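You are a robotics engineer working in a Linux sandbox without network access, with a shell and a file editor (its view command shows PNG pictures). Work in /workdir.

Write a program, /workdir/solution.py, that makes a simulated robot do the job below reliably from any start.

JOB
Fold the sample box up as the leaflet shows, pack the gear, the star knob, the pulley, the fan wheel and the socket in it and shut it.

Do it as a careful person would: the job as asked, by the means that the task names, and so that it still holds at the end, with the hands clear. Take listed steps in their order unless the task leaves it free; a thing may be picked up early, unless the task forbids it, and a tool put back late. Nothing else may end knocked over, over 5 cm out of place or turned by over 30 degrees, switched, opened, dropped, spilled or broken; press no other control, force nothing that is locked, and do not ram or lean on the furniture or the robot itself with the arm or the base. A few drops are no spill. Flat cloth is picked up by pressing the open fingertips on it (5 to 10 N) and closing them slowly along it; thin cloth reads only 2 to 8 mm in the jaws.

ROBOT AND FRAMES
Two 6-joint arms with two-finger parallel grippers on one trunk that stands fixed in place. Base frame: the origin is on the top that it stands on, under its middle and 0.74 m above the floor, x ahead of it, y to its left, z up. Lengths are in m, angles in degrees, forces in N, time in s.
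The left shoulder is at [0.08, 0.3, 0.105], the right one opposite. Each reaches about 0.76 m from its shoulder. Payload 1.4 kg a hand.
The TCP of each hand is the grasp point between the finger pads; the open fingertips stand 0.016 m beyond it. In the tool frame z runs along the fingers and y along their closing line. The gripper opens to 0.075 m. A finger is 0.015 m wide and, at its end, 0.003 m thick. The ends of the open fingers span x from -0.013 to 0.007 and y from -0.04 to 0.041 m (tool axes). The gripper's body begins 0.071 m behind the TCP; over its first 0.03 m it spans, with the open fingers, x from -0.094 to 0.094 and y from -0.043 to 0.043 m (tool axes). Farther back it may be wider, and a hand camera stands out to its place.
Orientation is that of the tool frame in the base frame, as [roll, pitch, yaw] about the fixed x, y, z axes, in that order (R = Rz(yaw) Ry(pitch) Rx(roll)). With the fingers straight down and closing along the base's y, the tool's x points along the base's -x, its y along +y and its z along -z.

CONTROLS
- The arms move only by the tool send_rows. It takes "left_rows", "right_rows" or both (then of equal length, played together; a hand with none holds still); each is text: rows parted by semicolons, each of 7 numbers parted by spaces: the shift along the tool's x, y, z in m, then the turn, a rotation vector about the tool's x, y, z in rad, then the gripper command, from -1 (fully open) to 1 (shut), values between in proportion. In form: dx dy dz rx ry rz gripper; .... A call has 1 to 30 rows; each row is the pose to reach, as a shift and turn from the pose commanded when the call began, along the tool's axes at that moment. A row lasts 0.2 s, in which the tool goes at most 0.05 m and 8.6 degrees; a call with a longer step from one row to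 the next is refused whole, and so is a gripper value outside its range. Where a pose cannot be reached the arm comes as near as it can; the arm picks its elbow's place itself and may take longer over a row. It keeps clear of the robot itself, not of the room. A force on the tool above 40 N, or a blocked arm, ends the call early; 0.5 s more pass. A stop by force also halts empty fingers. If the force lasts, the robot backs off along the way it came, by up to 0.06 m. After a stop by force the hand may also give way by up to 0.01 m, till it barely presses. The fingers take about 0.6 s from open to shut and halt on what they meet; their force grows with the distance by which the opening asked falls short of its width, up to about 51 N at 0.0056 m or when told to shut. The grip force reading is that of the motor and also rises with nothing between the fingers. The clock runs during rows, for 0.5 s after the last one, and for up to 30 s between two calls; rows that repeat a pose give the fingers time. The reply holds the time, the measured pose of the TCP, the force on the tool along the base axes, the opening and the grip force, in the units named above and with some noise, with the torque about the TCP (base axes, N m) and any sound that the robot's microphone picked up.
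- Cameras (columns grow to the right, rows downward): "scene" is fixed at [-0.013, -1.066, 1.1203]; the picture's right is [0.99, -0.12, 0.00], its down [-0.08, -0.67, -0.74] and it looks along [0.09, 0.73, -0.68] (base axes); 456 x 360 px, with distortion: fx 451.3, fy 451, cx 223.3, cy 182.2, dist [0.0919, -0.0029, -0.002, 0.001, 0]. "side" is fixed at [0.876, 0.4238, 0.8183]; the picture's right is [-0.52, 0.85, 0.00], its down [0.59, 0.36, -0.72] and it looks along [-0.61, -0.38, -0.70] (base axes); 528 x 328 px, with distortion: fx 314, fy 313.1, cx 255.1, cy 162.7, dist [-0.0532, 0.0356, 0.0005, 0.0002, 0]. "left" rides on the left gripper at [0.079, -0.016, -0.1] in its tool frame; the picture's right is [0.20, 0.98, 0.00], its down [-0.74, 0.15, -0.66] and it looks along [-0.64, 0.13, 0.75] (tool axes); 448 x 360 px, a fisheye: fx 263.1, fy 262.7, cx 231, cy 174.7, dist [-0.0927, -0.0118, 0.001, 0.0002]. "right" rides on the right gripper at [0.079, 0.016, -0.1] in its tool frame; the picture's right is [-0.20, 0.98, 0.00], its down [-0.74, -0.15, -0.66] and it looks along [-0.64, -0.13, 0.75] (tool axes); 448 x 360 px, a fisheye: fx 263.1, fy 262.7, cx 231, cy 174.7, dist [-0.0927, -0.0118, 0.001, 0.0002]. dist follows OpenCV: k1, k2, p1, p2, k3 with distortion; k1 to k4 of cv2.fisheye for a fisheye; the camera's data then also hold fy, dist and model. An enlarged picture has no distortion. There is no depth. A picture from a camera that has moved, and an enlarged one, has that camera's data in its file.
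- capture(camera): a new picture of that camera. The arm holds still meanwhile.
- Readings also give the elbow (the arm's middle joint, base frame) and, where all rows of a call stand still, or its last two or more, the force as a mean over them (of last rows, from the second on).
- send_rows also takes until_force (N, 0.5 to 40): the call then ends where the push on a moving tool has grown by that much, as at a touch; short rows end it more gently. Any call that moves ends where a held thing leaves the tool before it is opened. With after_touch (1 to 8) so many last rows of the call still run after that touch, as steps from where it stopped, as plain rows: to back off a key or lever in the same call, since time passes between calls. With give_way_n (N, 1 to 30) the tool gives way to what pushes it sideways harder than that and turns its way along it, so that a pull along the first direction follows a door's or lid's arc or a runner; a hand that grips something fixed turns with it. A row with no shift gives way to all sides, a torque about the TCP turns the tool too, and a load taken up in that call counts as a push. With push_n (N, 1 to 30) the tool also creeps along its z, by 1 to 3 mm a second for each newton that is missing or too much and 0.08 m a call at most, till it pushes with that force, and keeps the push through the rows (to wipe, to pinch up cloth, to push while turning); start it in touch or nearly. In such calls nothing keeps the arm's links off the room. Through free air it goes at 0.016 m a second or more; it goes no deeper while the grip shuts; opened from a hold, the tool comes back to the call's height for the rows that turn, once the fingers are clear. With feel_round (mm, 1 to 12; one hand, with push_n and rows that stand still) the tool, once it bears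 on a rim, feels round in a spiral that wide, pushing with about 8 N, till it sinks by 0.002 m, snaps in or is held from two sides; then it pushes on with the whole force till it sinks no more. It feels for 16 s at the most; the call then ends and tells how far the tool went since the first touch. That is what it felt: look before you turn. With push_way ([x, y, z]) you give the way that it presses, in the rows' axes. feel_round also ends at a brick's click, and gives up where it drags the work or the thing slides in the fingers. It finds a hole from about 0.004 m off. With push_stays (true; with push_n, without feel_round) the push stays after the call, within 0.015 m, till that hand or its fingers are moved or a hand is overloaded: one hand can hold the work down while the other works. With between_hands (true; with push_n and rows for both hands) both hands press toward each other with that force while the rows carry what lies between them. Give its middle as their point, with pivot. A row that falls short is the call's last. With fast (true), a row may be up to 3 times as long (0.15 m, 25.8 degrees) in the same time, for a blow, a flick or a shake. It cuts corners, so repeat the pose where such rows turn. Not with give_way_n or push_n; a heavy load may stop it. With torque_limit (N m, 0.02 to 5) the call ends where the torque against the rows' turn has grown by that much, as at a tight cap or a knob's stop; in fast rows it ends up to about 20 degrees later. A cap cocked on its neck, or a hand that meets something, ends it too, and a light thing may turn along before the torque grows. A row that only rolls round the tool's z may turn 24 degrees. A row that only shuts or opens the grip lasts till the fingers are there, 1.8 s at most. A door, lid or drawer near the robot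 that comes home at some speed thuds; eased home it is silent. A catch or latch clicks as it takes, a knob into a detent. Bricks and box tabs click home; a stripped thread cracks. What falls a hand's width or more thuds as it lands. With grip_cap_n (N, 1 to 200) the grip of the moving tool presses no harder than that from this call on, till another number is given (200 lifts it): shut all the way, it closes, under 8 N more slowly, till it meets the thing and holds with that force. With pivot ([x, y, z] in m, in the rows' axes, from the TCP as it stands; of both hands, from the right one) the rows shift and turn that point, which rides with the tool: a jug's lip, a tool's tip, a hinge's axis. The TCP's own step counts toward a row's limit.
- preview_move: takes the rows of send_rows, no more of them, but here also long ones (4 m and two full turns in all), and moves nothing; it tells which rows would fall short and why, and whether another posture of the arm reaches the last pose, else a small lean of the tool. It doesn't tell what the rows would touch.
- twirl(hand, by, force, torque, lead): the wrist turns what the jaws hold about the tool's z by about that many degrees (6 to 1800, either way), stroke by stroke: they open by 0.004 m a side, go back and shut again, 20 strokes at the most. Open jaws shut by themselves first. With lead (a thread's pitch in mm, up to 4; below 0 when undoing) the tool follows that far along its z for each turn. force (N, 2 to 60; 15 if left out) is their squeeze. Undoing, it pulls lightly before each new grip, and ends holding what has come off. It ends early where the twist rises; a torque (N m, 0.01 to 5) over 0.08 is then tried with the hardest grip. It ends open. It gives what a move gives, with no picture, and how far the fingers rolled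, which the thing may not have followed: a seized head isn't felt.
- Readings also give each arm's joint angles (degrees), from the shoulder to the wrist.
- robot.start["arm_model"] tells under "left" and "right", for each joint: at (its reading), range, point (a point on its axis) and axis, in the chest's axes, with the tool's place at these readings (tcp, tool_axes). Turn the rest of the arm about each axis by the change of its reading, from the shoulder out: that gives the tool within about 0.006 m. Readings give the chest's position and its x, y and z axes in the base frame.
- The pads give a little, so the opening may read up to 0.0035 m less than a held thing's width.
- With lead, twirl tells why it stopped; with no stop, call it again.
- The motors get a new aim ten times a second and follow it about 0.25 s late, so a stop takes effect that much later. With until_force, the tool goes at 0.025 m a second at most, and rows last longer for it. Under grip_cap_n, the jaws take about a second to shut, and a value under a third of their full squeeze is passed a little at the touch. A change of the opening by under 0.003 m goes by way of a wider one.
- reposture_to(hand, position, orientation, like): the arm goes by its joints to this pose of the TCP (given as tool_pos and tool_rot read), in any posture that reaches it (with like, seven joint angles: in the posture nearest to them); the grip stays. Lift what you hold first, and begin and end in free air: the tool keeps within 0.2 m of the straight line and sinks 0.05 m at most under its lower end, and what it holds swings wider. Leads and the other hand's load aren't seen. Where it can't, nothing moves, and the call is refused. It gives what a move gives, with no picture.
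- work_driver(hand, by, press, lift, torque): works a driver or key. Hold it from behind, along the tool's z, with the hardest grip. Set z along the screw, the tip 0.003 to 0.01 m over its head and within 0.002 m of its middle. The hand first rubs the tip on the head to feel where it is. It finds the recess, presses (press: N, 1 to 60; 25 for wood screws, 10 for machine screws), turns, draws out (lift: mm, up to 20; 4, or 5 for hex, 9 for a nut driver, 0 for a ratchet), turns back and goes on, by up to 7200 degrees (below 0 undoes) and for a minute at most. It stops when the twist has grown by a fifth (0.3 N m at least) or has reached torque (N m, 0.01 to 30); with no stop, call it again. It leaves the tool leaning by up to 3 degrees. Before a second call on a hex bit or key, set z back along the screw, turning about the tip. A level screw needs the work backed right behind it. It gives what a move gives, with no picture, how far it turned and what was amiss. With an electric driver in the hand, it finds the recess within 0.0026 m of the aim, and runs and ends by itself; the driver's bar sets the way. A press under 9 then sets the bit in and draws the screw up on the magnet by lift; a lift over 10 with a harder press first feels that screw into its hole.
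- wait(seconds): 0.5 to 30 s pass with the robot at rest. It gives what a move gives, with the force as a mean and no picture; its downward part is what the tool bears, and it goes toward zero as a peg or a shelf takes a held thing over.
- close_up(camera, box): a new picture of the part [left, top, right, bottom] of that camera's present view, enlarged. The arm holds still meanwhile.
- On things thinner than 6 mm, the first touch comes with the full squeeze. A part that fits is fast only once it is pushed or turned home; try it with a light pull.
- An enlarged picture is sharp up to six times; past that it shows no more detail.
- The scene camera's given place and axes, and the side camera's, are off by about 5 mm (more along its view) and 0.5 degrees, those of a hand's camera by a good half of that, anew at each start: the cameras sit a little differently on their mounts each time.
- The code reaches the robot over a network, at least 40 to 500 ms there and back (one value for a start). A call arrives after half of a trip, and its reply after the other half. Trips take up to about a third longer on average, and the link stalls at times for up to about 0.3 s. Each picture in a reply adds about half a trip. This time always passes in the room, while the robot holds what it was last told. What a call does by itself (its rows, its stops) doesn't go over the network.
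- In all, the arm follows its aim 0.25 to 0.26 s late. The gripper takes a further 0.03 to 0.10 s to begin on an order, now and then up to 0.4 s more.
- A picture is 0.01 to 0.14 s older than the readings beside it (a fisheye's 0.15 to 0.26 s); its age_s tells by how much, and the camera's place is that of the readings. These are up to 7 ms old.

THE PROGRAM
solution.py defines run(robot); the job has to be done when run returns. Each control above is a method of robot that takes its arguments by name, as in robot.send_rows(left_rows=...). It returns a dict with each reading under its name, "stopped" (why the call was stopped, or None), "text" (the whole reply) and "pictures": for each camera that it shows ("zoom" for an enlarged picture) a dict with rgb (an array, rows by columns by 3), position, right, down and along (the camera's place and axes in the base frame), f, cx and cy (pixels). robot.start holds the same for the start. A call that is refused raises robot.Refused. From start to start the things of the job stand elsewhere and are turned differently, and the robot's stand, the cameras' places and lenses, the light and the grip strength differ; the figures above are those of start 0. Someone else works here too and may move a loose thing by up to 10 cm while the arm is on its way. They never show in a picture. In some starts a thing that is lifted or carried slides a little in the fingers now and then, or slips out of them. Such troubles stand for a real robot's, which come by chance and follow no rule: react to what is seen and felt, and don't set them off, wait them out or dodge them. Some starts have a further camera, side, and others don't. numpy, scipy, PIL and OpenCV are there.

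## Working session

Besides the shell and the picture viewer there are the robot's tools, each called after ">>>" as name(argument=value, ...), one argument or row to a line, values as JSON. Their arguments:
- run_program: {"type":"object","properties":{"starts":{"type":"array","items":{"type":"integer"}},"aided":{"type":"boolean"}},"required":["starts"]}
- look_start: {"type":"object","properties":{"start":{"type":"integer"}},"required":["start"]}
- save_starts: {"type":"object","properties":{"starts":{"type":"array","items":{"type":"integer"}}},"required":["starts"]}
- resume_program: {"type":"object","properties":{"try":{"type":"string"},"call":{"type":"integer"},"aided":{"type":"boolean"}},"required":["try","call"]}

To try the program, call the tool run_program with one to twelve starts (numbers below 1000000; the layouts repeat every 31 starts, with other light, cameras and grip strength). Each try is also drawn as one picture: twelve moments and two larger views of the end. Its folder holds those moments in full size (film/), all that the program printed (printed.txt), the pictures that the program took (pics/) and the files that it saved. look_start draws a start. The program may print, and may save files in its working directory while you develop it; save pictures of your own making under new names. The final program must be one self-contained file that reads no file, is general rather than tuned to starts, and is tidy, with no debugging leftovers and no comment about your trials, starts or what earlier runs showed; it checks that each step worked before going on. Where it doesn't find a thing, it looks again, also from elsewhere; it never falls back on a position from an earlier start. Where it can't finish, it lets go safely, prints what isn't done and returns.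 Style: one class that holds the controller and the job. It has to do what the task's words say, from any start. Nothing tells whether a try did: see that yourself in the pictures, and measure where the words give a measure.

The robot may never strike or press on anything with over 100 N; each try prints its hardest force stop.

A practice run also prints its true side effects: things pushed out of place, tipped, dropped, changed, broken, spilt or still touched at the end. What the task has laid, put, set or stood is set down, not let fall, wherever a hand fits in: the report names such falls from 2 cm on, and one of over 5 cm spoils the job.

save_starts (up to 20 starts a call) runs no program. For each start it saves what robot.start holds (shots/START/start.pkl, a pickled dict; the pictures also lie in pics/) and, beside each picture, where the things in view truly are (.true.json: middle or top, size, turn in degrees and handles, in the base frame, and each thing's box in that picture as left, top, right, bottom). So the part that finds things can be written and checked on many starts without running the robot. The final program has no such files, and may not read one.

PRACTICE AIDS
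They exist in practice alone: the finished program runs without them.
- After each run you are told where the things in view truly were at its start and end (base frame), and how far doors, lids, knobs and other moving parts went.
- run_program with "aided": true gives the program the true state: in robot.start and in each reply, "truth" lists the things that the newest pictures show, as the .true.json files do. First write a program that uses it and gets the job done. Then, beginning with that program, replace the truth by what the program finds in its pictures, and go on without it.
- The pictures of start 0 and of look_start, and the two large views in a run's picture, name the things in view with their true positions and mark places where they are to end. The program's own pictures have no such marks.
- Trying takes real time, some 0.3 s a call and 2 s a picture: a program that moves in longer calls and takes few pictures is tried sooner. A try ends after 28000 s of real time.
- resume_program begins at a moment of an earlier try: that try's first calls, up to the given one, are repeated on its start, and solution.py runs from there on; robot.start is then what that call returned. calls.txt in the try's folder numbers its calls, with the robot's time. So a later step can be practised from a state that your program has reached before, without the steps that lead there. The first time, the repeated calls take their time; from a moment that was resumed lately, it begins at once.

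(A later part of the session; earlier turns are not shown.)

```bash
cd /workdir; cat src/d_look.py src/f_pack.py src/g_job.py
```

```text
    # ------------------------------------------------------------ looking

    def camera(self, name):
        return self.eye(name, self.joints(name) if name in HANDS else None, self.arms, self.mounts)

    @staticmethod
    def eye(camera, q, arms, mounts):
        return mounts[camera] if q is None else forward(arms[camera], q) @ mounts[camera]

    def view_of(self, camera, picture):
        balls = [FIXED_BALLS]
        for hand in HANDS:
            arm = np.c_[self.balls(hand), RADII + 3]
            balls.append(arm if hand != camera else arm[(BALLS[:, 0] < 3) | (BALLS[:, 3] > -90)])
            for side in (1, -1):
                finger = (FINGER_BALLS[:, :3] + self.width(hand) / 2 * Y) * (1, side, 1)
                balls.append(np.c_[apply(forward(self.arms[hand], self.joints(hand)), finger), FINGER_BALLS[:, 3]])
        return make_view(picture, self.camera(camera), self.greys[camera], np.vstack(balls))

    def shoot(self, camera, points=None):
        """A new view. That of a fixed camera is enlarged around the points, if there are any."""
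        if camera in HANDS or points is None:
            return self.view_of(camera, self.call('capture', camera=camera)['pictures'][camera])
        lens = self.lenses[camera]
        size = np.array(lens['rgb'].shape[1::-1])
        uv = pixels(View(lens, self.mounts[camera], *[None] * 4), points)
        half = size / 2 * np.clip(((np.ptp(uv, axis=0) + 14) / size).max(), 1 / 6, 1)
        middle = np.clip((uv.min(0) + uv.max(0)) / 2, half, size - half)
        frame = [int(round(n)) for n in (*middle - half, *middle + half)]
        return self.view_of(camera, self.call('close_up', camera=camera, box=frame)['pictures']['zoom'])

    def corners(self):
        return np.vstack([apply(T, p.outline) for T, p in zip(placed(self.box, self.folds), PANELS.values())])

    def box_views(self, zoom=True):
        """Views of the box from the fixed cameras and from the hands that face it. An arm that presses is bent."""
        corners = self.corners()
        facing = [hand for hand in HANDS if not self.aim[hand].force.any()
                  and (unit(apply(inv(self.camera(hand)), corners))[:, 2] > 0.75).mean() > 0.12]
        return [self.shoot(camera, corners if zoom else None) for camera in self.fixed + facing]

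    def slack(self):
        """How far each fold may differ from what is believed."""
        slack = {name: 0.1 if abs(angle) < 3 or name in self.locked else 3 for name, angle in self.folds.items()}
        if self.folds['floor'] > 3:
            slack['back wall'] = 0.1
        return slack

    def best_fit(self, views, guesses):
        fits = [fit_box(views, guess, self.folds, self.slack(), (16, 10, 6, 4, 3)) for guess in guesses]
        return max(fits, key=lambda fit: fit[2])

    def survey(self):
        """Finds the flat blank and calibrates on it, then finds the table's edge, the board and the parts."""
        for attempt in range(3):
            views = [self.look_at(WORK_MIDDLE + y * Y, 400) for y in (-120, 120) if attempt]
            for hand in HANDS:
                self.park(hand)
            self.box = find_blank(views + [self.shoot(camera) for camera in self.fixed])
            shots = self.photograph_blank()
            if self.calibrate(shots):
                break
        else:
            raise Trouble('the flat box was not found')
        views = [view._replace(pose=self.eye(camera, q, self.arms, self.mounts)) for camera, q, view in shots]
        self.outward, self.edge = find_table_edge(views, self.box)
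        self.board = find_board(views)
        if self.board is None:
            raise Trouble('the board with the parts was not found')
        middle = np.r_[self.board.mean(0), BOARD_HEIGHT]
        views = [self.look_at(middle)] + [self.shoot(camera, np.c_[self.board, np.zeros(4)]) for camera in self.fixed]
        self.board = find_board(views)
        self.parts = {name: find_part(views, name, middle, 150, 2)[0] for name in SPOTS}

    def viewpoint(self, hand, target, lean, slant, roll, distance):
        """The hand's pose that shows a point past the fingers."""
        out = unit((target - FOOT[hand]) * (1, 1, 0))
        R = tool((0, 0, 0), out * lean + cross(Z, out) * slant * SIGN[hand] - Z, -out)[:3, :3] @ spin(2, np.radians(roll * SIGN[hand]))
        return pose(R, target - R @ (np.array([79, 0, -116]) + unit((-0.36, 0, 0.93)) * distance))

    def look_at(self, target, distance=320):
        """A view of a point of the base frame from the hand that gets there best."""
        options = [Option(lean / 3 + abs(roll) / 300 + np.linalg.norm(target - FOOT[hand]) / 1000, hand,
                          [Way(inv(self.box) @ self.viewpoint(hand, target, lean, 0, roll, distance), OPEN)], None)
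                   for hand, lean, roll in product(HANDS, (0, 0.25, 0.5, 0.8), (0, 45, -45, 90, -90))]
        option = self.alone(options, [self.obstacles()], {}).work
        self.let_go()
        self.clear_away(OTHER[option.hand], option)
        self.approach(option.hand, option.ways[0])
        return self.shoot(option.hand)

    def photograph_blank(self):
        """Shots (camera, its arm's joint angles, view) of the flat blank from postures that differ widely."""
        shots = []
        for hand in HANDS:
            goals = [self.viewpoint(hand, apply(self.box, (0, y, 0)), *posture) for y, *posture in product(
                (-40, 40), (0, 0.3, 0.6, 0.9), (-0.6, -0.3, 0, 0.3, 0.6), range(-100, 101, 40), (230, 270, 320))]
            q = inverse(self.arms[hand], np.array(goals))
            q = q[(self.comfort(hand, q, OPEN, self.obstacles())[0] > 0.5) & (np.array(goals)[:, 2, 3] > 55)]
            heights = forward(self.arms[hand], q)[:, 2, 3]
            chosen = [self.joints(hand)]
            for _ in range(8 if len(q) else 0):
                chosen.append(q[(cdist(q, chosen).min(1) - heights / 200).argmax()])
            for posture in sorted(chosen[1:], key=lambda q: q[5]):
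                if self.route(hand, posture, OPEN):
                    self.travel(hand, forward(self.arms[hand], posture), OPEN)
                    shots.append((hand, self.joints(hand), self.shoot(hand)))
            self.park(hand)
        around = np.vstack([self.corners() + 40 * heading(a) for a in (0, 90, 180, 270)])
        return shots + [(camera, None, self.shoot(camera, points)) for camera in self.fixed for points in (around, None)]

    def sightings(self, shots):
        """Where the shots show the blank and the fingers: (camera, joint angles, thing, its pose in the camera, weights)."""
        def weights(information, *least):
            spread = inv(information + np.diag(np.repeat([1e-3, 10], 3))) + np.diag(np.repeat(least, 3) ** 2)
            return np.linalg.cholesky(inv(spread)).T

        sightings = []
        for camera, q, view in shots:
            guesses = likely_poses([view], self.folds, self.box[:3, 3], 64, bearing(self.box[:, 0]) + np.arange(-9, 10, 3))
            fits = [fit_outline(view, blank_edges, guess, (16, 12, 9, 6, 4, 3, 3)) for guess in guesses[:2] + [self.box]]
            blank, information, count = max(fits, key=lambda fit: fit[2])
            if count > 35:
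                sightings.append((camera, q, 'blank', inv(view.pose) @ blank, weights(information / 4, 0.6, 0.003 if camera in HANDS else 0.015)))
        for hand in HANDS:
            views = [view for camera, _, view in shots if camera == hand]
            if views:
                light = np.max([cv2.GaussianBlur(np.float32(view.picture['rgb']).mean(-1), (0, 0), 0.6) for view in views], 0)
                view = views[0]._replace(pose=self.mounts[hand], card=-light / np.median(light))
                fingers, information, count = fit_outline(view, finger_edges, np.eye(4), (7, 5, 3, 2, 2))
                if count > 28:
                    sightings.append((hand, np.zeros(6), 'fingers', inv(view.pose) @ fingers, weights(information * 2, 0.3, 0.002)))
        return sightings

    def calibrate(self, shots):
        """Fits the arms, the cameras' mounts and the blank's pose to the shots, if they agree.

        An arm's joints have offsets, and its foot is shifted and tilted; the errors about cancel at its first posture.
        """
        sightings, cameras = self.sightings(shots), list(self.mounts)
        doubt = np.concatenate([[0.005, 0.012, 0.01, 0.06, 0.04, 0.06, 15, 8, 8, 0.006, 0.005, 0.002] * 2, [20, 20, 3]]
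                               + [np.array([5, 5, 9, 0.009, 0.009, 0.009]) * (0.4 if camera in HANDS else 1) for camera in cameras])

        def unpack(x):
            arms = {hand: Arm(SIGN[hand], NOMINAL[hand].foot @ nudge(v[6:] + FOOT_TILT), v[:6])
                    for hand, v in zip(HANDS, x[:24].reshape(2, 12))}
            mounts = {camera: self.mounts[camera] @ nudge(v) for camera, v in zip(cameras, x[27:].reshape(-1, 6))}
            return arms, self.box @ flat_pose(*x[24:27]), mounts

        def misses(scaled):
            arms, box, mounts = unpack(scaled * doubt)
            rows = [scaled] + [((forward(arms[hand], q) - forward(NOMINAL[hand], q)) @ TIP_TO_TCP)[:3, 3] / 2
                               for hand, q in self.first_postures.items()]
            for camera, q, thing, sighted, weights in sightings:
                miss = inv(self.eye(camera, q, arms, mounts) @ sighted) @ box if thing == 'blank' else inv(mounts[camera] @ sighted)
                rows.append(weights @ np.r_[miss[:3, 3], to_rotvec(miss[:3, :3])])
            return np.concatenate(rows)

        fit = least_squares(misses, np.zeros(len(doubt)), loss='soft_l1', f_scale=3, max_nfev=12)
        fit = least_squares(misses, fit.x, loss='cauchy', f_scale=2.5, max_nfev=12)
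        misfits = np.linalg.norm(fit.fun[len(doubt) + 6:].reshape(-1, 6), axis=1)
        agreeing = [sighting[0] for sighting, misfit in zip(sightings, misfits) if misfit < 7]
        self.note(f'calibration {len(shots)} {misfits} prior {np.linalg.norm(fit.x):.1f} {np.abs(fit.x).max():.1f}')
        if min(agreeing.count(hand) for hand in HANDS) < 4 or len(agreeing) < 0.7 * len(sightings) or np.abs(fit.x).max() > 7:
            return False
        self.arms, self.box, self.mounts = unpack(fit.x * doubt)
        for hand in HANDS:
            self.aim[hand] = self.aim[hand]._replace(pose=forward(self.arms[hand], inverse(NOMINAL[hand], self.commanded[hand])))
        return True

    def understand(self, views, outcomes):
        """Fits the box to the views and tells how well. Its folds are one of the outcomes, most likely the first."""
        unsure = outcomes[0] if outcomes else {}
        box, folds, _ = fit_box(views, self.box, self.folds, {**self.slack(), **dict.fromkeys(unsure, 0.1)})
        if unsure:
            movers = [name for name, swings in zip(NAMES, SWINGS[:, np.isin(NAMES, list(unsure))]) if swings.any()]

            def likelihood(outcome):
                surprise = max(abs(outcome[name] - angle) for name, angle in unsure.items())
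                return evidence(views, box, {**folds, **outcome}, movers) - min(6, surprise / 3)
            self.folds = {**self.folds, **max(outcomes, key=likelihood)}
        self.box, self.folds, share = fit_box(views, box, self.folds, self.slack(), (4, 3, 3))
        return share

    def look(self, outcomes=()):
        """Updates the box's pose and folds from new pictures. If it is not where it was, it is searched for."""
        before = self.box, self.folds
        for attempt in range(3):
            if self.understand(self.box_views(), outcomes) > 0.5:
                return
            self.box, self.folds = before
            if attempt:
                for hand in HANDS:
                    self.park(hand)
            views = self.box_views(zoom=False)
            yaws = bearing(self.box[:, 0]) + np.arange(-60, 61, 4)
            self.box = self.best_fit(views, likely_poses(views, self.folds, self.box[:3, 3], 140, yaws))[0]
        raise Trouble('the box is not seen as it should be')

    # ------------------------------------------------------------ packing

    def support(self, point):
        """The height of what lies under a point."""
        if np.abs(apply(inv(self.box), point)[:2]).max() < 80:
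            return CARD
        return BOARD_HEIGHT * (cv2.pointPolygonTest(self.board, tuple(map(float, point[:2])), True) > 0)

    def spot_part(self, name, views, middle, radius):
        """Notes where a part is, if it shows within a radius."""
        part, clear = find_part(views, name, middle, radius, max(1.5, radius / 90))
        if clear > (0.15 if name == 'gear' else 0.3):
            middle = np.r_[part.place[:2], self.support(part.place)]
            self.parts[name] = find_part(views, name, middle, 20, 1.5)[0]
            return True
        return False

    def seek_part(self, name):
        """Looks for a part where it was last seen, then on the board and all over the table, from ever more places."""
        last, board = self.parts[name].place, np.r_[self.board.mean(0), BOARD_HEIGHT]
        for middle in (last, board, self.box[:3, 3], (board + self.box[:3, 3]) / 2):
            if self.spot_part(name, [self.look_at(middle)], middle, 160):
                return
        for hand in HANDS:
            self.park(hand)
        if not self.spot_part(name, [self.shoot(camera) for camera in self.fixed], np.array([250, 150, 0]), 400):
            raise Trouble(f'the {name} was not found')

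    def packed(self, name):
        x, y, _ = apply(inv(self.box), self.parts[name].place)
        return abs(x) < 56 and -41 < y < 46

    def pack(self, name):
        """Takes a part from where it lies and sets it down at its spot in the box."""
        def lying():
            part = self.parts[name]
            return apply(inv(self.box), part.place), part.yaw - bearing(self.box[:, 0])

        def over(point, turn, lean, height, width):
            return Way(tool(point + (2.5 + 6 * sin(lean) + height) * Z, leaning(turn + 180, lean), heading(turn)), width)

        (place, yaw), spot = lying(), np.array([*SPOTS[name], CARD])
        turns = yaw + np.arange(0, 360, 90 if name == 'socket' else 20)
        scene, leans = [self.obstacles([name])], (0, 12, 24, 36)
        picks = self.rate([Option(abs(lean - 12) / 80, hand, [over(place, turn, lean, h, 66) for h in (58, 0)], (turn, lean))
                           for hand, turn, lean in product(HANDS, turns, leans)], scene)
        puts = self.rate([Option(0, hand, [over(spot, turn, lean, h, 48) for h in (58, 0)], (turn, lean))
                          for hand, turn, lean in product(HANDS, range(0, 360, 15), leans)], scene)
        pairs = []
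        for pick, put in product(picks, puts):
            swing, tilt = np.abs((np.subtract(pick.option.choice, put.option.choice) + 180) % 360 - 180)
            if pick.option.hand == put.option.hand and tilt < 15:
                pairs.append((min(pick.merit, put.merit + 0.4) + put.merit / 4 - swing / 900 - tilt / 30, pick.option, put.option))
        if not pairs:
            raise Trouble('no posture was found for the arm')
        merit, pick, put = max(pairs, key=lambda pair: pair[0])
        yield Plan(merit, pick, None, {})
        hand, (turn, lean), planned = pick.hand, pick.choice, self.parts[name].place
        if not self.spot_part(name, [self.shoot(hand)], planned, 30) or np.linalg.norm(self.parts[name].place - planned) > 15:
            self.seek_part(name)
            raise Trouble(f'the {name} has been moved')
        place, now = lying()
        turn += ((now - yaw + 90) % 180 - 90) * (name == 'socket')
        self.follow(hand, [over(place, turn, lean, height, 66) for height in (35, 6, 0)], speed=12)
        self.grip(hand, 0, CARRY_GRIP, dwell=4)
        self.note('picked', hand)
        self.load = name
        self.follow(hand, [over(place, turn, lean, 58, 0)], dwell=0)
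        self.check_load(hand)
        self.clear_away(OTHER[hand], put)
        self.approach(hand, put.ways[0]._replace(width=0))
        self.check_load(hand)
        self.follow(hand, [over(spot, *put.choice, height + 20 * abs(sin(lean - put.choice[1])), 0) for height in (8, 0.5)], speed=10)
        self.parts[name], self.load, width = Part(apply(self.box, spot), 0), None, self.width(hand) + 11
        self.note('put', hand)
        self.grip(hand, width, CARRY_GRIP)
        self.follow(hand, [over(spot, *put.choice, height, width) for height in (20, 65)])
        if not self.spot_part(name, [self.shoot(hand)], self.parts[name].place, 30):
            self.seek_part(name)

    def check_load(self, hand):
        if self.width(hand) < 20:
            raise Trouble(f'the {self.load} is not in the hand')

    # ------------------------------------------------------------ the job

    def inside(self, box):
        """How far the box's middle is from the table's edge."""
        return self.edge - self.outward @ box[:3, 3]

    def askew(self, box):
        """How far the box's front is from facing the table's edge."""
        return abs(bearing(-self.outward @ box[:3, :3] @ spin(2, np.pi / 2)))

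    def edge_stations(self, inside):
        """Poses with the box's front toward the table's edge, those that both arms reach best first."""
        along = cross(Z, self.outward)
        middle = self.outward * (self.edge - inside) + along * (along @ WORK_MIDDLE)
        return [flat_pose(*(middle + along * shift)[:2], bearing(along)) for shift in sorted(range(-180, 181, 30), key=abs)]

    def table_stations(self, yaws):
        """Poses with the tray on the table."""
        shifts = sorted(product(range(-60, 61, 30), range(-90, 31, 30)), key=np.linalg.norm)
        stations = [flat_pose(*(WORK_MIDDLE[:2] + (10, -15) + shift), yaw) for shift, yaw in product(shifts, yaws)]
        return [box for box in stations if self.inside(box) > 68]

    def board_gap(self, goal):
        """How near the card comes to the board on its way to a pose."""
        poses = panel_poses({**self.folds, 'floor': 0.0})
        dots = np.vstack([apply(poses[name], DOTS[name][::3]) for name in PANELS])
        points = np.vstack([apply(blend(self.box, goal, t), dots[dots[:, 2] < 35]) for t in (0.25, 0.5, 0.75, 1)])[:, :2]
        outward = unit(self.board + np.roll(self.board, 1, 0) - 2 * self.board.mean(0))
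        return (points @ outward.T - (self.board * outward).sum(1)).max(1).min()

    def rehearse(self, station, tasks):
        """The least merit of the plans that would bring the box to a station and do the tasks there."""
        trial, merit = copy(self), 1.0
        trial.folds, trial.holder = dict(self.folds), None
        try:
            if station is not self.box:
                merit = min(self.board_gap(station) / 15, next(trial.slide(station)).merit + 0.2)
                trial.box, trial.folds['floor'], trial.parts = station, 0.0, self.parts_with_box_at(station)
            for task in tasks:
                while merit > 0 and not task.done(trial):
                    plan = next(task.step(trial))
                    merit = min(merit, plan.merit + 0.3)
                    trial.folds.update(plan.result)
                    if not plan.result or plan.mishaps:
                        break
        except Trouble:
            return 0
        return merit

    def parts_with_box_at(self, box):
        return {name: part._replace(place=apply(box @ inv(self.box), part.place)) if self.packed(name) else part
                for name, part in self.parts.items()}

    def best_station(self, stations, tasks):
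        best, best_merit = None, 0
        for rank, station in enumerate(stations):
            if best_merit > 0.6 - rank / 25:
                break
            merit = self.rehearse(station, tasks)
            self.note(f'station {station[:2, 3]} {bearing(station[:, 0]):.0f} merit {merit:.2f}')
            if merit > best_merit:
                best, best_merit = station, merit
        if best is None:
            raise Trouble('no place was found to work at')
        return best

    def perform(self, step):
        """Does one step and looks at what came of it, also when it is cut short."""
        plan = next(step)
        self.take_up(plan)
        before = {name: self.folds[name] for name in plan.result}
        others = [{**before, **mishap} for mishap in plan.mishaps] or [
            {name: angle * most / max(plan.result.values()) for name, angle in plan.result.items()} for most in range(0, 112, 3)]
        try:
            next(step, None)
        except Trouble:
            self.back_off()
            self.look([before] + others)
            raise
        self.folds.update(plan.result)
        self.look([] if self.locked >= set(plan.result) else [plan.result, before] + others)

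    def work_through(self, tasks, stations=lambda: [], suits=lambda: True):
        """Does tasks in turn, each till it is seen to be done, first moving the box to where they can be done."""
        settled = False
        for k, task in enumerate(tasks):
            for attempt in range(7):
                if task.done(self):
                    break
                self.whim = 0.06 * max(0, attempt - 1)
                try:
                    if not (settled and suits()) and stations():
                        station = self.best_station(([self.box] if suits() else []) + stations(), tasks[k:])
                        if station is not self.box:
                            self.perform(self.slide(station))
                        settled = True
                    if suits():
                        self.perform(task.step(self))
                except Trouble as trouble:
                    print(f'{task.what}: {trouble}')
                    settled = False
                    self.back_off()
            if not task.done(self):
                raise Trouble(f'could not {task.what}')
            self.mark(task.what)

    def stages(self):
        """The job in the leaflet's order: tasks, the stations to do them at, and whether the box's pose suits them."""
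        def lift(name):
            return Task(f'lift the {name}', lambda job: job.prise(name), lambda job: job.folds[name] >= LIFTED)

        def fold(name, top, seconds, least):
            return Task(f'fold the {name}', lambda job: job.stand_up(name, top, seconds), lambda job: job.folds[name] >= least)

        def ear(name, top, least):
            return Task(f'fold the {name}', lambda job: job.fold_ear(name, top), lambda job: job.folds[name] >= least)

        def pack(name):
            return Task(f'pack the {name}', lambda job: job.pack(name), lambda job: job.packed(name))

        def at_edge(inside, leeway):
            return abs(self.inside(self.box) - inside) < leeway and self.askew(self.box) < leeway

        def on_table():
            return self.folds['floor'] < 5 and self.inside(self.box) > 55

        near, far = sorted(('left side', 'right side'), key=lambda name: np.linalg.norm(apply(self.box, PANELS[name].hinge)))
        wings = ('left lid wing', 'right lid wing')
        front = [ear('right front ear', 102, 50), ear('left front ear', 102, 50),
                 Task('crease the inner wall', BoxPacker.crease_front, lambda job: job.folds['wall top'] > 35),
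                 Task('raise the front wall', BoxPacker.raise_front, lambda job: job.folds['front wall'] > 32),
                 Task('roll the inner wall home', BoxPacker.roll_front, lambda job: 'inner wall' in job.locked)]
        back = Task('fold the back wall', BoxPacker.fold_back, lambda job: job.folds['back wall'] > 25)
        shut = Task('shut the lid', BoxPacker.shut_lid, lambda job: job.folds['back wall'] + job.folds['lid'] > 175)
        return [([fold(far, 140, 8, 74)],),
                ([fold(near, 140, 8, 74)], lambda: self.edge_stations(101)),
                (front, lambda: self.edge_stations(101), lambda: at_edge(101, 7)),
                ([ear('left back ear', 145, 72), ear('right back ear', 145, 72), back] + [lift(name) for name in (*wings, 'lid flap')]
                 + [fold(name, 162, 3, 84) for name in wings] + [fold('lid flap', 102, 1, 42)],
                 lambda: self.edge_stations(12), lambda: self.folds['floor'] > 25 or at_edge(15, 20)),
                ([pack(name) for name in SPOTS], lambda: self.table_stations((0, 40, 80)), on_table),
                ([shut], lambda: self.table_stations((0, -15, 15)), on_table)]

    def do_job(self):
        try:
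            self.survey()
            for stage in self.stages():
                self.work_through(*stage)
        except Trouble as trouble:
            print(f'Not finished: {trouble}.')
        self.back_off()
        for hand in HANDS:
            self.park(hand)


def run(robot):
    BoxPacker(robot).do_job()
```

>>> run_program(
  starts=[0,2,3,5,12,18],
  aided=true,
)

```text
start 0: the program ran to its end; ended at 53 s after 34 calls; force stops 0; side effects: none; picture: runs/052_start0/film.png
truly, at the start (base frame, m): sample box middle [0.187, -0.006, 0.002], turned 45.0 degrees; gear middle [0.409, 0.382, 0.017], turned -132.0 degrees; sample box inside top [0.186, -0.004, 0.003], turned 45.0 degrees; star knob middle [0.355, 0.323, 0.017], turned -132.0 degrees; pulley middle [0.466, 0.33, 0.017], turned -132.0 degrees; fan wheel middle [0.413, 0.27, 0.017], turned -132.0 degrees; socket middle [0.524, 0.278, 0.017], turned -132.0 degrees; sample board middle [0.435, 0.304, 0.004], turned -132.0 degrees; sample box inner wall middle [0.293, -0.113, 0.002], turned to 0.0 degrees (shut 90.0, open 0.0); sample box wall top middle [0.275, -0.095, 0.002], turned to -0.0 degrees (shut 90.0, open 0.0); sample box right back ear middle [0.196, 0.141, 0.002], turned to 0.0 degrees (shut 90.0, open 0.0); sample box right side middle [0.265, 0.071, 0.002], turned to 0.0 degrees (shut 90.0, open 0.0); sample box left front ear middle [0.181, -0.155, 0.002], turned to -0.0 degrees (shut 90.0, open 0.0); sample box front wall middle [0.257, -0.076, 0.002], turned to -0.0 degrees (shut 90.0, open 0.0); sample box right lid wing middle [0.12, 0.204, 0.002], turned to 0.0 degrees (shut 90.0, open 0.0); sample box right front ear middle [0.336, -0.002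, 0.002], turned to -0.0 degrees (shut 90.0, open 0.0)
truly, at the end (base frame, m): sample box middle [0.187, -0.006, 0.002], turned 45.0 degrees; gear middle [0.409, 0.382, 0.017], turned -132.0 degrees; sample box inside top [0.186, -0.004, 0.003], turned 45.0 degrees; star knob middle [0.355, 0.323, 0.017], turned -132.0 degrees; pulley middle [0.466, 0.33, 0.017], turned -132.0 degrees; fan wheel middle [0.413, 0.27, 0.017], turned -132.0 degrees; socket middle [0.524, 0.278, 0.017], turned -132.0 degrees; sample box left side middle [0.11, -0.082, 0.002], turned to 0.0 degrees (shut 90.0, open 0.0); sample box left back ear middle [0.041, -0.012, 0.002], turned to 0.0 degrees (shut 90.0, open 0.0); sample box left front ear middle [0.181, -0.155, 0.002], turned to -0.0 degrees (shut 90.0, open 0.0); sample board middle [0.435, 0.304, 0.004], turned -132.0 degrees; sample box left lid wing middle [-0.021, 0.064, 0.002], turned to 0.0 degrees (shut 90.0, open 0.0); sample box back wall middle [0.118, 0.065, 0.002], turned to -0.0 degrees (shut 90.0, open 0.0); sample box front wall middle [0.257, -0.076, 0.002], turned to -0.0 degrees (shut 90.0, open 0.0); sample box lid middle [0.052, 0.132, 0.002], turned to 0.0 degrees (shut 90.0, open 0.0); sample box wall top middle [0.275, -0.095, 0.002], turned to -0.0 degrees (shut 90.0, open 0.0)
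truly, parts that move: sample box inner wall turns from 90 (shut) to 0 (open) degrees: 0 at the start, 0 to 0 on the way, 0 at the end; sample box wall top turns from 90 (shut) to 0 (open) degrees: -0 at the start, -0 to -0 on the way, -0 at the end; sample box right back ear turns from 90 (shut) to 0 (open) degrees: 0 at the start, 0 to 0 on the way, 0 at the end; sample box right side turns from 90 (shut) to 0 (open) degrees: 0 at the start, 0 to 0 on the way, 0 at the end; sample box left front ear turns from 90 (shut) to 0 (open) degrees: -0 at the start, -0 to -0 on the way, -0 at the end; sample box front wall turns from 90 (shut) to 0 (open) degrees: -0 at the start, -0 to -0 on the way, -0 at the end; sample box right lid wing turns from 90 (shut) to 0 (open) degrees: 0 at the start, 0 to 0 on the way, 0 at the end; sample box right front ear turns from 90 (shut) to 0 (open) degrees: -0 at the start, -0 to -0 on the way, -0 at the end
TROUBLE no free way for the right arm after None

start 2: the program ran to its end; ended at 358 s after 222 calls; force stops 1, the hardest at 49 N; side effects: sample box is still touched; sample box inner is still touched; picture: runs/052_start2/film.png
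truly, at the start (base frame, m): sample box middle [0.229, 0.063, 0.002], turned 39.0 degrees; gear middle [0.513, 0.158, 0.017], turned 45.0 degrees; sample box inside top [0.227, 0.065, 0.003], turned 39.0 degrees; star knob middle [0.57, 0.215, 0.017], turned 45.0 degrees; pulley middle [0.458, 0.213, 0.017], turned 45.0 degrees; fan wheel middle [0.514, 0.27, 0.017], turned 45.0 degrees; socket middle [0.403, 0.268, 0.017], turned 45.0 degrees; sample board middle [0.49, 0.237, 0.004], turned 45.0 degrees; sample box right back ear middle [0.251, 0.209, 0.002], turned to 0.0 degrees (shut 90.0, open 0.0); sample box right side middle [0.313, 0.132, 0.002], turned to 0.0 degrees (shut 90.0, open 0.0); sample box right lid wing middle [0.182, 0.278, 0.002], turned to 0.0 degrees (shut 90.0, open 0.0); sample box right front ear middle [0.377, 0.053, 0.002], turned to -0.0 degrees (shut 90.0, open 0.0); sample box inner wall middle [0.323, -0.054, 0.002], turned to 0.0 degrees (shut 90.0, open 0.0); sample box back wall middle [0.166, 0.141, 0.002], turned to -0.0 degrees (shut 90.0, open 0.0); sample box wall top middle [0.307, -0.034, 0.002], turned to -0.0 degrees (shut 90.0, open 0.0); sample box left front ear middle [0.208, -0.084, 0.002], turned to -0.0 degrees (shut 90.0, open 0.0)
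truly, at the end (base frame, m): sample box middle [0.256, -0.057, 0.002], turned 45.0 degrees; gear middle [0.513, 0.158, 0.017], turned 45.0 degrees; sample box inside top [0.255, -0.056, 0.003], turned 45.0 degrees; star knob middle [0.57, 0.215, 0.017], turned 45.0 degrees; pulley middle [0.458, 0.213, 0.017], turned 45.0 degrees; fan wheel middle [0.514, 0.27, 0.017], turned 45.0 degrees; socket middle [0.403, 0.268, 0.017], turned 45.0 degrees; sample box wall top middle [0.304, -0.105, 0.047], turned to 65.9 degrees (shut 90.0, open 0.0); sample box inner wall middle [0.287, -0.088, 0.053], turned to 6.4 degrees (shut 90.0, open 0.0); sample box back wall middle [0.186, 0.013, 0.002], turned to 0.1 degrees (shut 90.0, open 0.0); sample box front wall middle [0.309, -0.109, 0.024], turned to 96.5 degrees (shut 90.0, open 0.0); sample box right front ear middle [0.344, -0.046, 0.028], turned to 130.2 degrees (shut 90.0, open 0.0); sample box left front ear middle [0.246, -0.145, 0.028], turned to 130.3 degrees (shut 90.0, open 0.0); sample box right back ear middle [0.25, 0.077, 0.023], turned to 0.0 degrees (shut 90.0, open 0.0); sample box right side middle [0.32, 0.008, 0.024], turned to 77.9 degrees (shut 90.0, open 0.0); sample box left back ear middle [0.121, -0.053, 0.023], turned to -1.2 degrees (shut 90.0, open 0.0)
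truly, parts that move: sample box right back ear turns from 90 (shut) to 0 (open) degrees: 0 at the start, -0.2 to 0.2 on the way, 0 at the end; sample box right side turns from 90 (shut) to 0 (open) degrees: 0 at the start, 0 to 134.2 on the way, 77.9 at the end; sample box right lid wing turns from 90 (shut) to 0 (open) degrees: 0 at the start, 0 to 0.3 on the way, 0.3 at the end; sample box right front ear turns from 90 (shut) to 0 (open) degrees: -0 at the start, -0.2 to 130.2 on the way, 130.2 at the end; sample box inner wall turns from 90 (shut) to 0 (open) degrees: 0 at the start, 0 to 11.2 on the way, 6.4 at the end; sample box back wall turns from 90 (shut) to 0 (open) degrees: -0 at the start, -0.1 to 0.2 on the way, 0.1 at the end; sample box wall top turns from 90 (shut) to 0 (open) degrees: -0 at the start, -0 to 100.5 on the way, 65.9 at the end; sample box left front ear turns from 90 (shut) to 0 (open) degrees: -0 at the start, -2.1 to 130.3 on the way, 130.3 at the end
CRASH Refused('row 1 steps farther than a row can; nothing moved') after raise the front wall

start 3: the program ran to its end; ended at 567 s after 384 calls; force stops 0; side effects: none; picture: runs/052_start3/film.png
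truly, at the start (base frame, m): sample box middle [0.214, 0.042, 0.002], turned 62.0 degrees; gear middle [0.636, 0.298, 0.017], turned 138.0 degrees; sample box inside top [0.213, 0.042, 0.003], turned 62.0 degrees; star knob middle [0.576, 0.351, 0.017], turned 138.0 degrees; pulley middle [0.584, 0.24, 0.017], turned 138.0 degrees; fan wheel middle [0.524, 0.293, 0.017], turned 138.0 degrees; socket middle [0.531, 0.182, 0.017], turned 138.0 degrees; sample board middle [0.558, 0.271, 0.004], turned 138.0 degrees; sample box right side middle [0.266, 0.138, 0.002], turned to 0.0 degrees (shut 90.0, open 0.0); sample box right front ear middle [0.356, 0.09, 0.002], turned to -0.0 degrees (shut 90.0, open 0.0); sample box left front ear middle [0.253, -0.103, 0.002], turned to -0.0 degrees (shut 90.0, open 0.0); sample box right back ear middle [0.179, 0.184, 0.002], turned to 0.0 degrees (shut 90.0, open 0.0); sample box inner wall middle [0.347, -0.029, 0.002], turned to 0.0 degrees (shut 90.0, open 0.0); sample box wall top middle [0.325, -0.017, 0.002], turned to -0.0 degrees (shut 90.0, open 0.0); sample box front wall middle [0.302, -0.005, 0.002], turned to -0.0 degrees (shut 90.0, open 0.0); sample box right lid wing middle [0.088, 0.221, 0.002], turned to 0.0 degrees (shut 90.0, open 0.0)
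truly, at the end (base frame, m): sample box middle [0.307, -0.024, 0.002], turned 45.0 degrees; gear middle [0.636, 0.298, 0.017], turned 138.0 degrees; sample box inside top [0.305, -0.023, 0.003], turned 45.0 degrees; star knob middle [0.576, 0.351, 0.017], turned 138.0 degrees; pulley middle [0.584, 0.24, 0.017], turned 138.0 degrees; fan wheel middle [0.524, 0.293, 0.017], turned 138.0 degrees; socket middle [0.531, 0.182, 0.017], turned 138.0 degrees; sample box inner wall middle [0.372, -0.088, 0.066], turned to 5.4 degrees (shut 90.0, open 0.0); sample box back wall middle [0.236, 0.046, 0.002], turned to 0.1 degrees (shut 90.0, open 0.0); sample box right back ear middle [0.3, 0.11, 0.024], turned to -0.8 degrees (shut 90.0, open 0.0); sample box wall top middle [0.379, -0.095, 0.042], turned to 51.2 degrees (shut 90.0, open 0.0); sample box left back ear middle [0.173, -0.019, 0.024], turned to -1.0 degrees (shut 90.0, open 0.0); sample box right side middle [0.37, 0.041, 0.024], turned to 80.4 degrees (shut 90.0, open 0.0); sample box left front ear middle [0.318, -0.123, 0.029], turned to 80.8 degrees (shut 90.0, open 0.0); sample box front wall middle [0.37, -0.087, 0.02], turned to 55.1 degrees (shut 90.0, open 0.0); sample box left side middle [0.243, -0.088, 0.024], turned to 80.1 degrees (shut 90.0, open 0.0)
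truly, parts that move: sample box right side turns from 90 (shut) to 0 (open) degrees: 0 at the start, 0 to 136.1 on the way, 80.4 at the end; sample box right front ear turns from 90 (shut) to 0 (open) degrees: -0 at the start, -3.5 to 131 on the way, 81.7 at the end; sample box left front ear turns from 90 (shut) to 0 (open) degrees: -0 at the start, -2.9 to 130.6 on the way, 80.8 at the end; sample box right back ear turns from 90 (shut) to 0 (open) degrees: 0 at the start, -3.4 to 0.1 on the way, -0.8 at the end; sample box inner wall turns from 90 (shut) to 0 (open) degrees: 0 at the start, 0 to 16.8 on the way, 5.4 at the end; sample box wall top turns from 90 (shut) to 0 (open) degrees: -0 at the start, -0 to 99.8 on the way, 51.2 at the end; sample box front wall turns from 90 (shut) to 0 (open) degrees: -0 at the start, -0 to 97.4 on the way, 55.1 at the end; sample box right lid wing turns from 90 (shut) to 0 (open) degrees: 0 at the start, 0 to 0 on the way, 0 at the end
TROUBLE could not roll the inner wall home after raise the front wall

start 5: the program ran to its end; ended at 315 s after 219 calls; force stops 1, the hardest at 45 N; side effects: sample box is still touched; sample box inner is still touched; picture: runs/052_start5/film.png
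truly, at the start (base frame, m): sample box middle [0.263, 0.068, 0.002], turned 36.0 degrees; gear middle [0.454, 0.228, 0.017], turned 24.0 degrees; sample box inside top [0.262, 0.07, 0.003], turned 36.0 degrees; star knob middle [0.527, 0.26, 0.017], turned 24.0 degrees; pulley middle [0.423, 0.299, 0.017], turned 24.0 degrees; fan wheel middle [0.496, 0.331, 0.017], turned 24.0 degrees; socket middle [0.391, 0.371, 0.017], turned 24.0 degrees; sample board middle [0.462, 0.31, 0.004], turned 24.0 degrees; sample box right back ear middle [0.295, 0.212, 0.002], turned to 0.0 degrees (shut 90.0, open 0.0); sample box right lid wing middle [0.23, 0.285, 0.002], turned to 0.0 degrees (shut 90.0, open 0.0); sample box right side middle [0.352, 0.132, 0.002], turned to 0.0 degrees (shut 90.0, open 0.0); sample box back wall middle [0.206, 0.149, 0.002], turned to -0.0 degrees (shut 90.0, open 0.0); sample box inner wall middle [0.351, -0.054, 0.002], turned to 0.0 degrees (shut 90.0, open 0.0); sample box right front ear middle [0.411, 0.049, 0.002], turned to -0.0 degrees (shut 90.0, open 0.0); sample box lid middle [0.151, 0.225, 0.002], turned to 0.0 degrees (shut 90.0, open 0.0); sample box wall top middle [0.336, -0.034, 0.002], turned to -0.0 degrees (shut 90.0, open 0.0)
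truly, at the end (base frame, m): sample box middle [0.3, -0.016, 0.002], turned 46.0 degrees; gear middle [0.454, 0.228, 0.017], turned 24.0 degrees; sample box inside top [0.299, -0.015, 0.003], turned 46.0 degrees; star knob middle [0.527, 0.26, 0.017], turned 24.0 degrees; pulley middle [0.423, 0.299, 0.017], turned 24.0 degrees; fan wheel middle [0.496, 0.331, 0.017], turned 24.0 degrees; socket middle [0.391, 0.371, 0.017], turned 24.0 degrees; sample box wall top middle [0.349, -0.064, 0.047], turned to 65.8 degrees (shut 90.0, open 0.0); sample box inner wall middle [0.331, -0.046, 0.053], turned to 6.9 degrees (shut 90.0, open 0.0); sample box back wall middle [0.229, 0.053, 0.002], turned to 0.1 degrees (shut 90.0, open 0.0); sample box front wall middle [0.353, -0.068, 0.024], turned to 96.0 degrees (shut 90.0, open 0.0); sample box left front ear middle [0.291, -0.104, 0.028], turned to 128.3 degrees (shut 90.0, open 0.0); sample box right front ear middle [0.388, -0.005, 0.028], turned to 128.6 degrees (shut 90.0, open 0.0); sample box right back ear middle [0.293, 0.119, 0.023], turned to -0.9 degrees (shut 90.0, open 0.0); sample box left back ear middle [0.165, -0.013, 0.023], turned to -1.2 degrees (shut 90.0, open 0.0); sample box right side middle [0.363, 0.05, 0.024], turned to 78.2 degrees (shut 90.0, open 0.0)
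truly, parts that move: sample box right back ear turns from 90 (shut) to 0 (open) degrees: 0 at the start, -5.3 to 0.2 on the way, -0.9 at the end; sample box right lid wing turns from 90 (shut) to 0 (open) degrees: 0 at the start, 0 to 0.1 on the way, 0.1 at the end; sample box right side turns from 90 (shut) to 0 (open) degrees: 0 at the start, 0 to 137 on the way, 78.2 at the end; sample box back wall turns from 90 (shut) to 0 (open) degrees: -0 at the start, -0 to 0.2 on the way, 0.1 at the end; sample box inner wall turns from 90 (shut) to 0 (open) degrees: 0 at the start, 0 to 9.9 on the way, 6.9 at the end; sample box right front ear turns from 90 (shut) to 0 (open) degrees: -0 at the start, -5.4 to 128.6 on the way, 128.6 at the end; sample box lid turns from 90 (shut) to 0 (open) degrees: 0 at the start, -0.1 to 0 on the way, -0.1 at the end; sample box wall top turns from 90 (shut) to 0 (open) degrees: -0 at the start, -0 to 101.1 on the way, 65.8 at the end
CRASH Refused('row 1 steps farther than a row can; nothing moved') after raise the front wall

start 12: the program ran to its end; ended at 533 s after 388 calls; force stops 0; side effects: none; picture: runs/052_start12/film.png
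truly, at the start (base frame, m): sample box middle [0.217, 0.013, 0.002], turned 49.0 degrees; gear middle [0.346, 0.405, 0.017], turned -136.0 degrees; sample box inside top [0.215, 0.014, 0.003], turned 49.0 degrees; star knob middle [0.289, 0.349, 0.017], turned -136.0 degrees; pulley middle [0.401, 0.35, 0.017], turned -136.0 degrees; fan wheel middle [0.344, 0.294, 0.017], turned -136.0 degrees; socket middle [0.456, 0.294, 0.017], turned -136.0 degrees; sample board middle [0.368, 0.326, 0.004], turned -136.0 degrees; sample box inner wall middle [0.331, -0.085, 0.002], turned to 0.0 degrees (shut 90.0, open 0.0); sample box right side middle [0.288, 0.096, 0.002], turned to 0.0 degrees (shut 90.0, open 0.0); sample box right back ear middle [0.213, 0.16, 0.002], turned to 0.0 degrees (shut 90.0, open 0.0); sample box left front ear middle [0.223, -0.136, 0.002], turned to -0.0 degrees (shut 90.0, open 0.0); sample box wall top middle [0.312, -0.068, 0.002], turned to -0.0 degrees (shut 90.0, open 0.0); sample box right front ear middle [0.365, 0.03, 0.002], turned to -0.0 degrees (shut 90.0, open 0.0); sample box front wall middle [0.292, -0.052, 0.002], turned to -0.0 degrees (shut 90.0, open 0.0); sample box right lid wing middle [0.132, 0.216, 0.002], turned to 0.0 degrees (shut 90.0, open 0.0)
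truly, at the end (base frame, m): sample box middle [0.303, -0.018, 0.002], turned 46.0 degrees; gear middle [0.346, 0.405, 0.017], turned -136.0 degrees; sample box inside top [0.302, -0.017, 0.003], turned 46.0 degrees; star knob middle [0.289, 0.349, 0.017], turned -136.0 degrees; pulley middle [0.401, 0.35, 0.017], turned -136.0 degrees; fan wheel middle [0.344, 0.294, 0.017], turned -136.0 degrees; socket middle [0.456, 0.294, 0.017], turned -136.0 degrees; sample box inner wall middle [0.369, -0.083, 0.066], turned to 4.2 degrees (shut 90.0, open 0.0); sample box back wall middle [0.231, 0.051, 0.002], turned to 0.1 degrees (shut 90.0, open 0.0); sample box wall top middle [0.376, -0.089, 0.042], turned to 50.6 degrees (shut 90.0, open 0.0); sample box right back ear middle [0.295, 0.116, 0.024], turned to -0.9 degrees (shut 90.0, open 0.0); sample box left back ear middle [0.169, -0.014, 0.024], turned to -1.0 degrees (shut 90.0, open 0.0); sample box left front ear middle [0.315, -0.117, 0.028], turned to 81.2 degrees (shut 90.0, open 0.0); sample box front wall middle [0.367, -0.081, 0.02], turned to 55.1 degrees (shut 90.0, open 0.0); sample box right side middle [0.366, 0.047, 0.024], turned to 80.2 degrees (shut 90.0, open 0.0); sample box left side middle [0.24, -0.083, 0.024], turned to 80.8 degrees (shut 90.0, open 0.0)
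truly, parts that move: sample box inner wall turns from 90 (shut) to 0 (open) degrees: 0 at the start, 0 to 15.6 on the way, 4.2 at the end; sample box right side turns from 90 (shut) to 0 (open) degrees: 0 at the start, 0 to 135.9 on the way, 80.2 at the end; sample box right back ear turns from 90 (shut) to 0 (open) degrees: 0 at the start, -3.1 to 0.1 on the way, -0.9 at the end; sample box left front ear turns from 90 (shut) to 0 (open) degrees: -0 at the start, -5.1 to 130.8 on the way, 81.2 at the end; sample box wall top turns from 90 (shut) to 0 (open) degrees: -0 at the start, -0 to 99.6 on the way, 50.6 at the end; sample box right front ear turns from 90 (shut) to 0 (open) degrees: -0 at the start, -3.1 to 131.3 on the way, 82.1 at the end; sample box front wall turns from 90 (shut) to 0 (open) degrees: -0 at the start, -0 to 97.4 on the way, 55.1 at the end; sample box right lid wing turns from 90 (shut) to 0 (open) degrees: 0 at the start, 0 to 0.1 on the way, 0.1 at the end
TROUBLE could not roll the inner wall home after raise the front wall

start 18: the program ran to its end; ended at 386 s after 232 calls; force stops 0; side effects: none; picture: runs/052_start18/film.png
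truly, at the start (base frame, m): sample box middle [0.227, 0.026, 0.002], turned 13.0 degrees; gear middle [0.428, 0.408, 0.017], turned -109.0 degrees; sample box inside top [0.227, 0.028, 0.003], turned 13.0 degrees; star knob middle [0.402, 0.332, 0.017], turned -109.0 degrees; pulley middle [0.502, 0.383, 0.017], turned -109.0 degrees; fan wheel middle [0.476, 0.307, 0.017], turned -109.0 degrees; socket middle [0.576, 0.357, 0.017], turned -109.0 degrees; sample board middle [0.483, 0.347, 0.004], turned -109.0 degrees; sample box right lid wing middle [0.28, 0.239, 0.002], turned to 0.0 degrees (shut 90.0, open 0.0); sample box right back ear middle [0.311, 0.147, 0.002], turned to 0.0 degrees (shut 90.0, open 0.0); sample box inner wall middle [0.262, -0.121, 0.002], turned to 0.0 degrees (shut 90.0, open 0.0); sample box lid middle [0.184, 0.214, 0.002], turned to 0.0 degrees (shut 90.0, open 0.0); sample box lid flap middle [0.163, 0.301, 0.002], turned to 0.0 degrees (shut 90.0, open 0.0); sample box wall top middle [0.256, -0.096, 0.002], turned to -0.0 degrees (shut 90.0, open 0.0); sample box right front ear middle [0.357, -0.049, 0.002], turned to -0.0 degrees (shut 90.0, open 0.0); sample box right side middle [0.334, 0.051, 0.002], turned to 0.0 degrees (shut 90.0, open 0.0)
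truly, at the end (base frame, m): sample box middle [0.305, -0.016, 0.002], turned 45.0 degrees; gear middle [0.428, 0.408, 0.017], turned -109.0 degrees; sample box inside top [0.304, -0.014, 0.003], turned 45.0 degrees; star knob middle [0.402, 0.332, 0.017], turned -109.0 degrees; pulley middle [0.502, 0.383, 0.017], turned -109.0 degrees; fan wheel middle [0.476, 0.307, 0.017], turned -109.0 degrees; socket middle [0.576, 0.357, 0.017], turned -109.0 degrees; sample box back wall middle [0.235, 0.055, 0.002], turned to 0.1 degrees (shut 90.0, open 0.0); sample box left side middle [0.24, -0.08, 0.024], turned to 78.0 degrees (shut 90.0, open 0.0); sample box right side middle [0.37, 0.049, 0.024], turned to 78.1 degrees (shut 90.0, open 0.0); sample box left back ear middle [0.17, -0.01, 0.023], turned to -1.1 degrees (shut 90.0, open 0.0); sample box right back ear middle [0.301, 0.119, 0.023], turned to -1.0 degrees (shut 90.0, open 0.0); sample box inner wall middle [0.37, -0.081, 0.066], turned to 2.3 degrees (shut 90.0, open 0.0); sample box left front ear middle [0.315, -0.116, 0.029], turned to 79.6 degrees (shut 90.0, open 0.0); sample box wall top middle [0.376, -0.087, 0.042], turned to 51.8 degrees (shut 90.0, open 0.0); sample box right front ear middle [0.405, -0.026, 0.029], turned to 79.7 degrees (shut 90.0, open 0.0)
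truly, parts that move: sample box right lid wing turns from 90 (shut) to 0 (open) degrees: 0 at the start, 0 to 0.1 on the way, 0.1 at the end; sample box right back ear turns from 90 (shut) to 0 (open) degrees: 0 at the start, -5.4 to 0.1 on the way, -1 at the end; sample box inner wall turns from 90 (shut) to 0 (open) degrees: 0 at the start, 0 to 10.8 on the way, 2.3 at the end; sample box lid turns from 90 (shut) to 0 (open) degrees: 0 at the start, -0.1 to 0.1 on the way, -0.1 at the end; sample box lid flap turns from 90 (shut) to 0 (open) degrees: 0 at the start, 0 to 0 on the way, -0 at the end; sample box wall top turns from 90 (shut) to 0 (open) degrees: -0 at the start, -0 to 100.2 on the way, 51.8 at the end; sample box right front ear turns from 90 (shut) to 0 (open) degrees: -0 at the start, -5.5 to 132.8 on the way, 79.7 at the end; sample box right side turns from 90 (shut) to 0 (open) degrees: 0 at the start, 0 to 137.1 on the way, 78.1 at the end
CRASH Refused('row 1 steps farther than a row can; nothing moved') after raise the front wall
```

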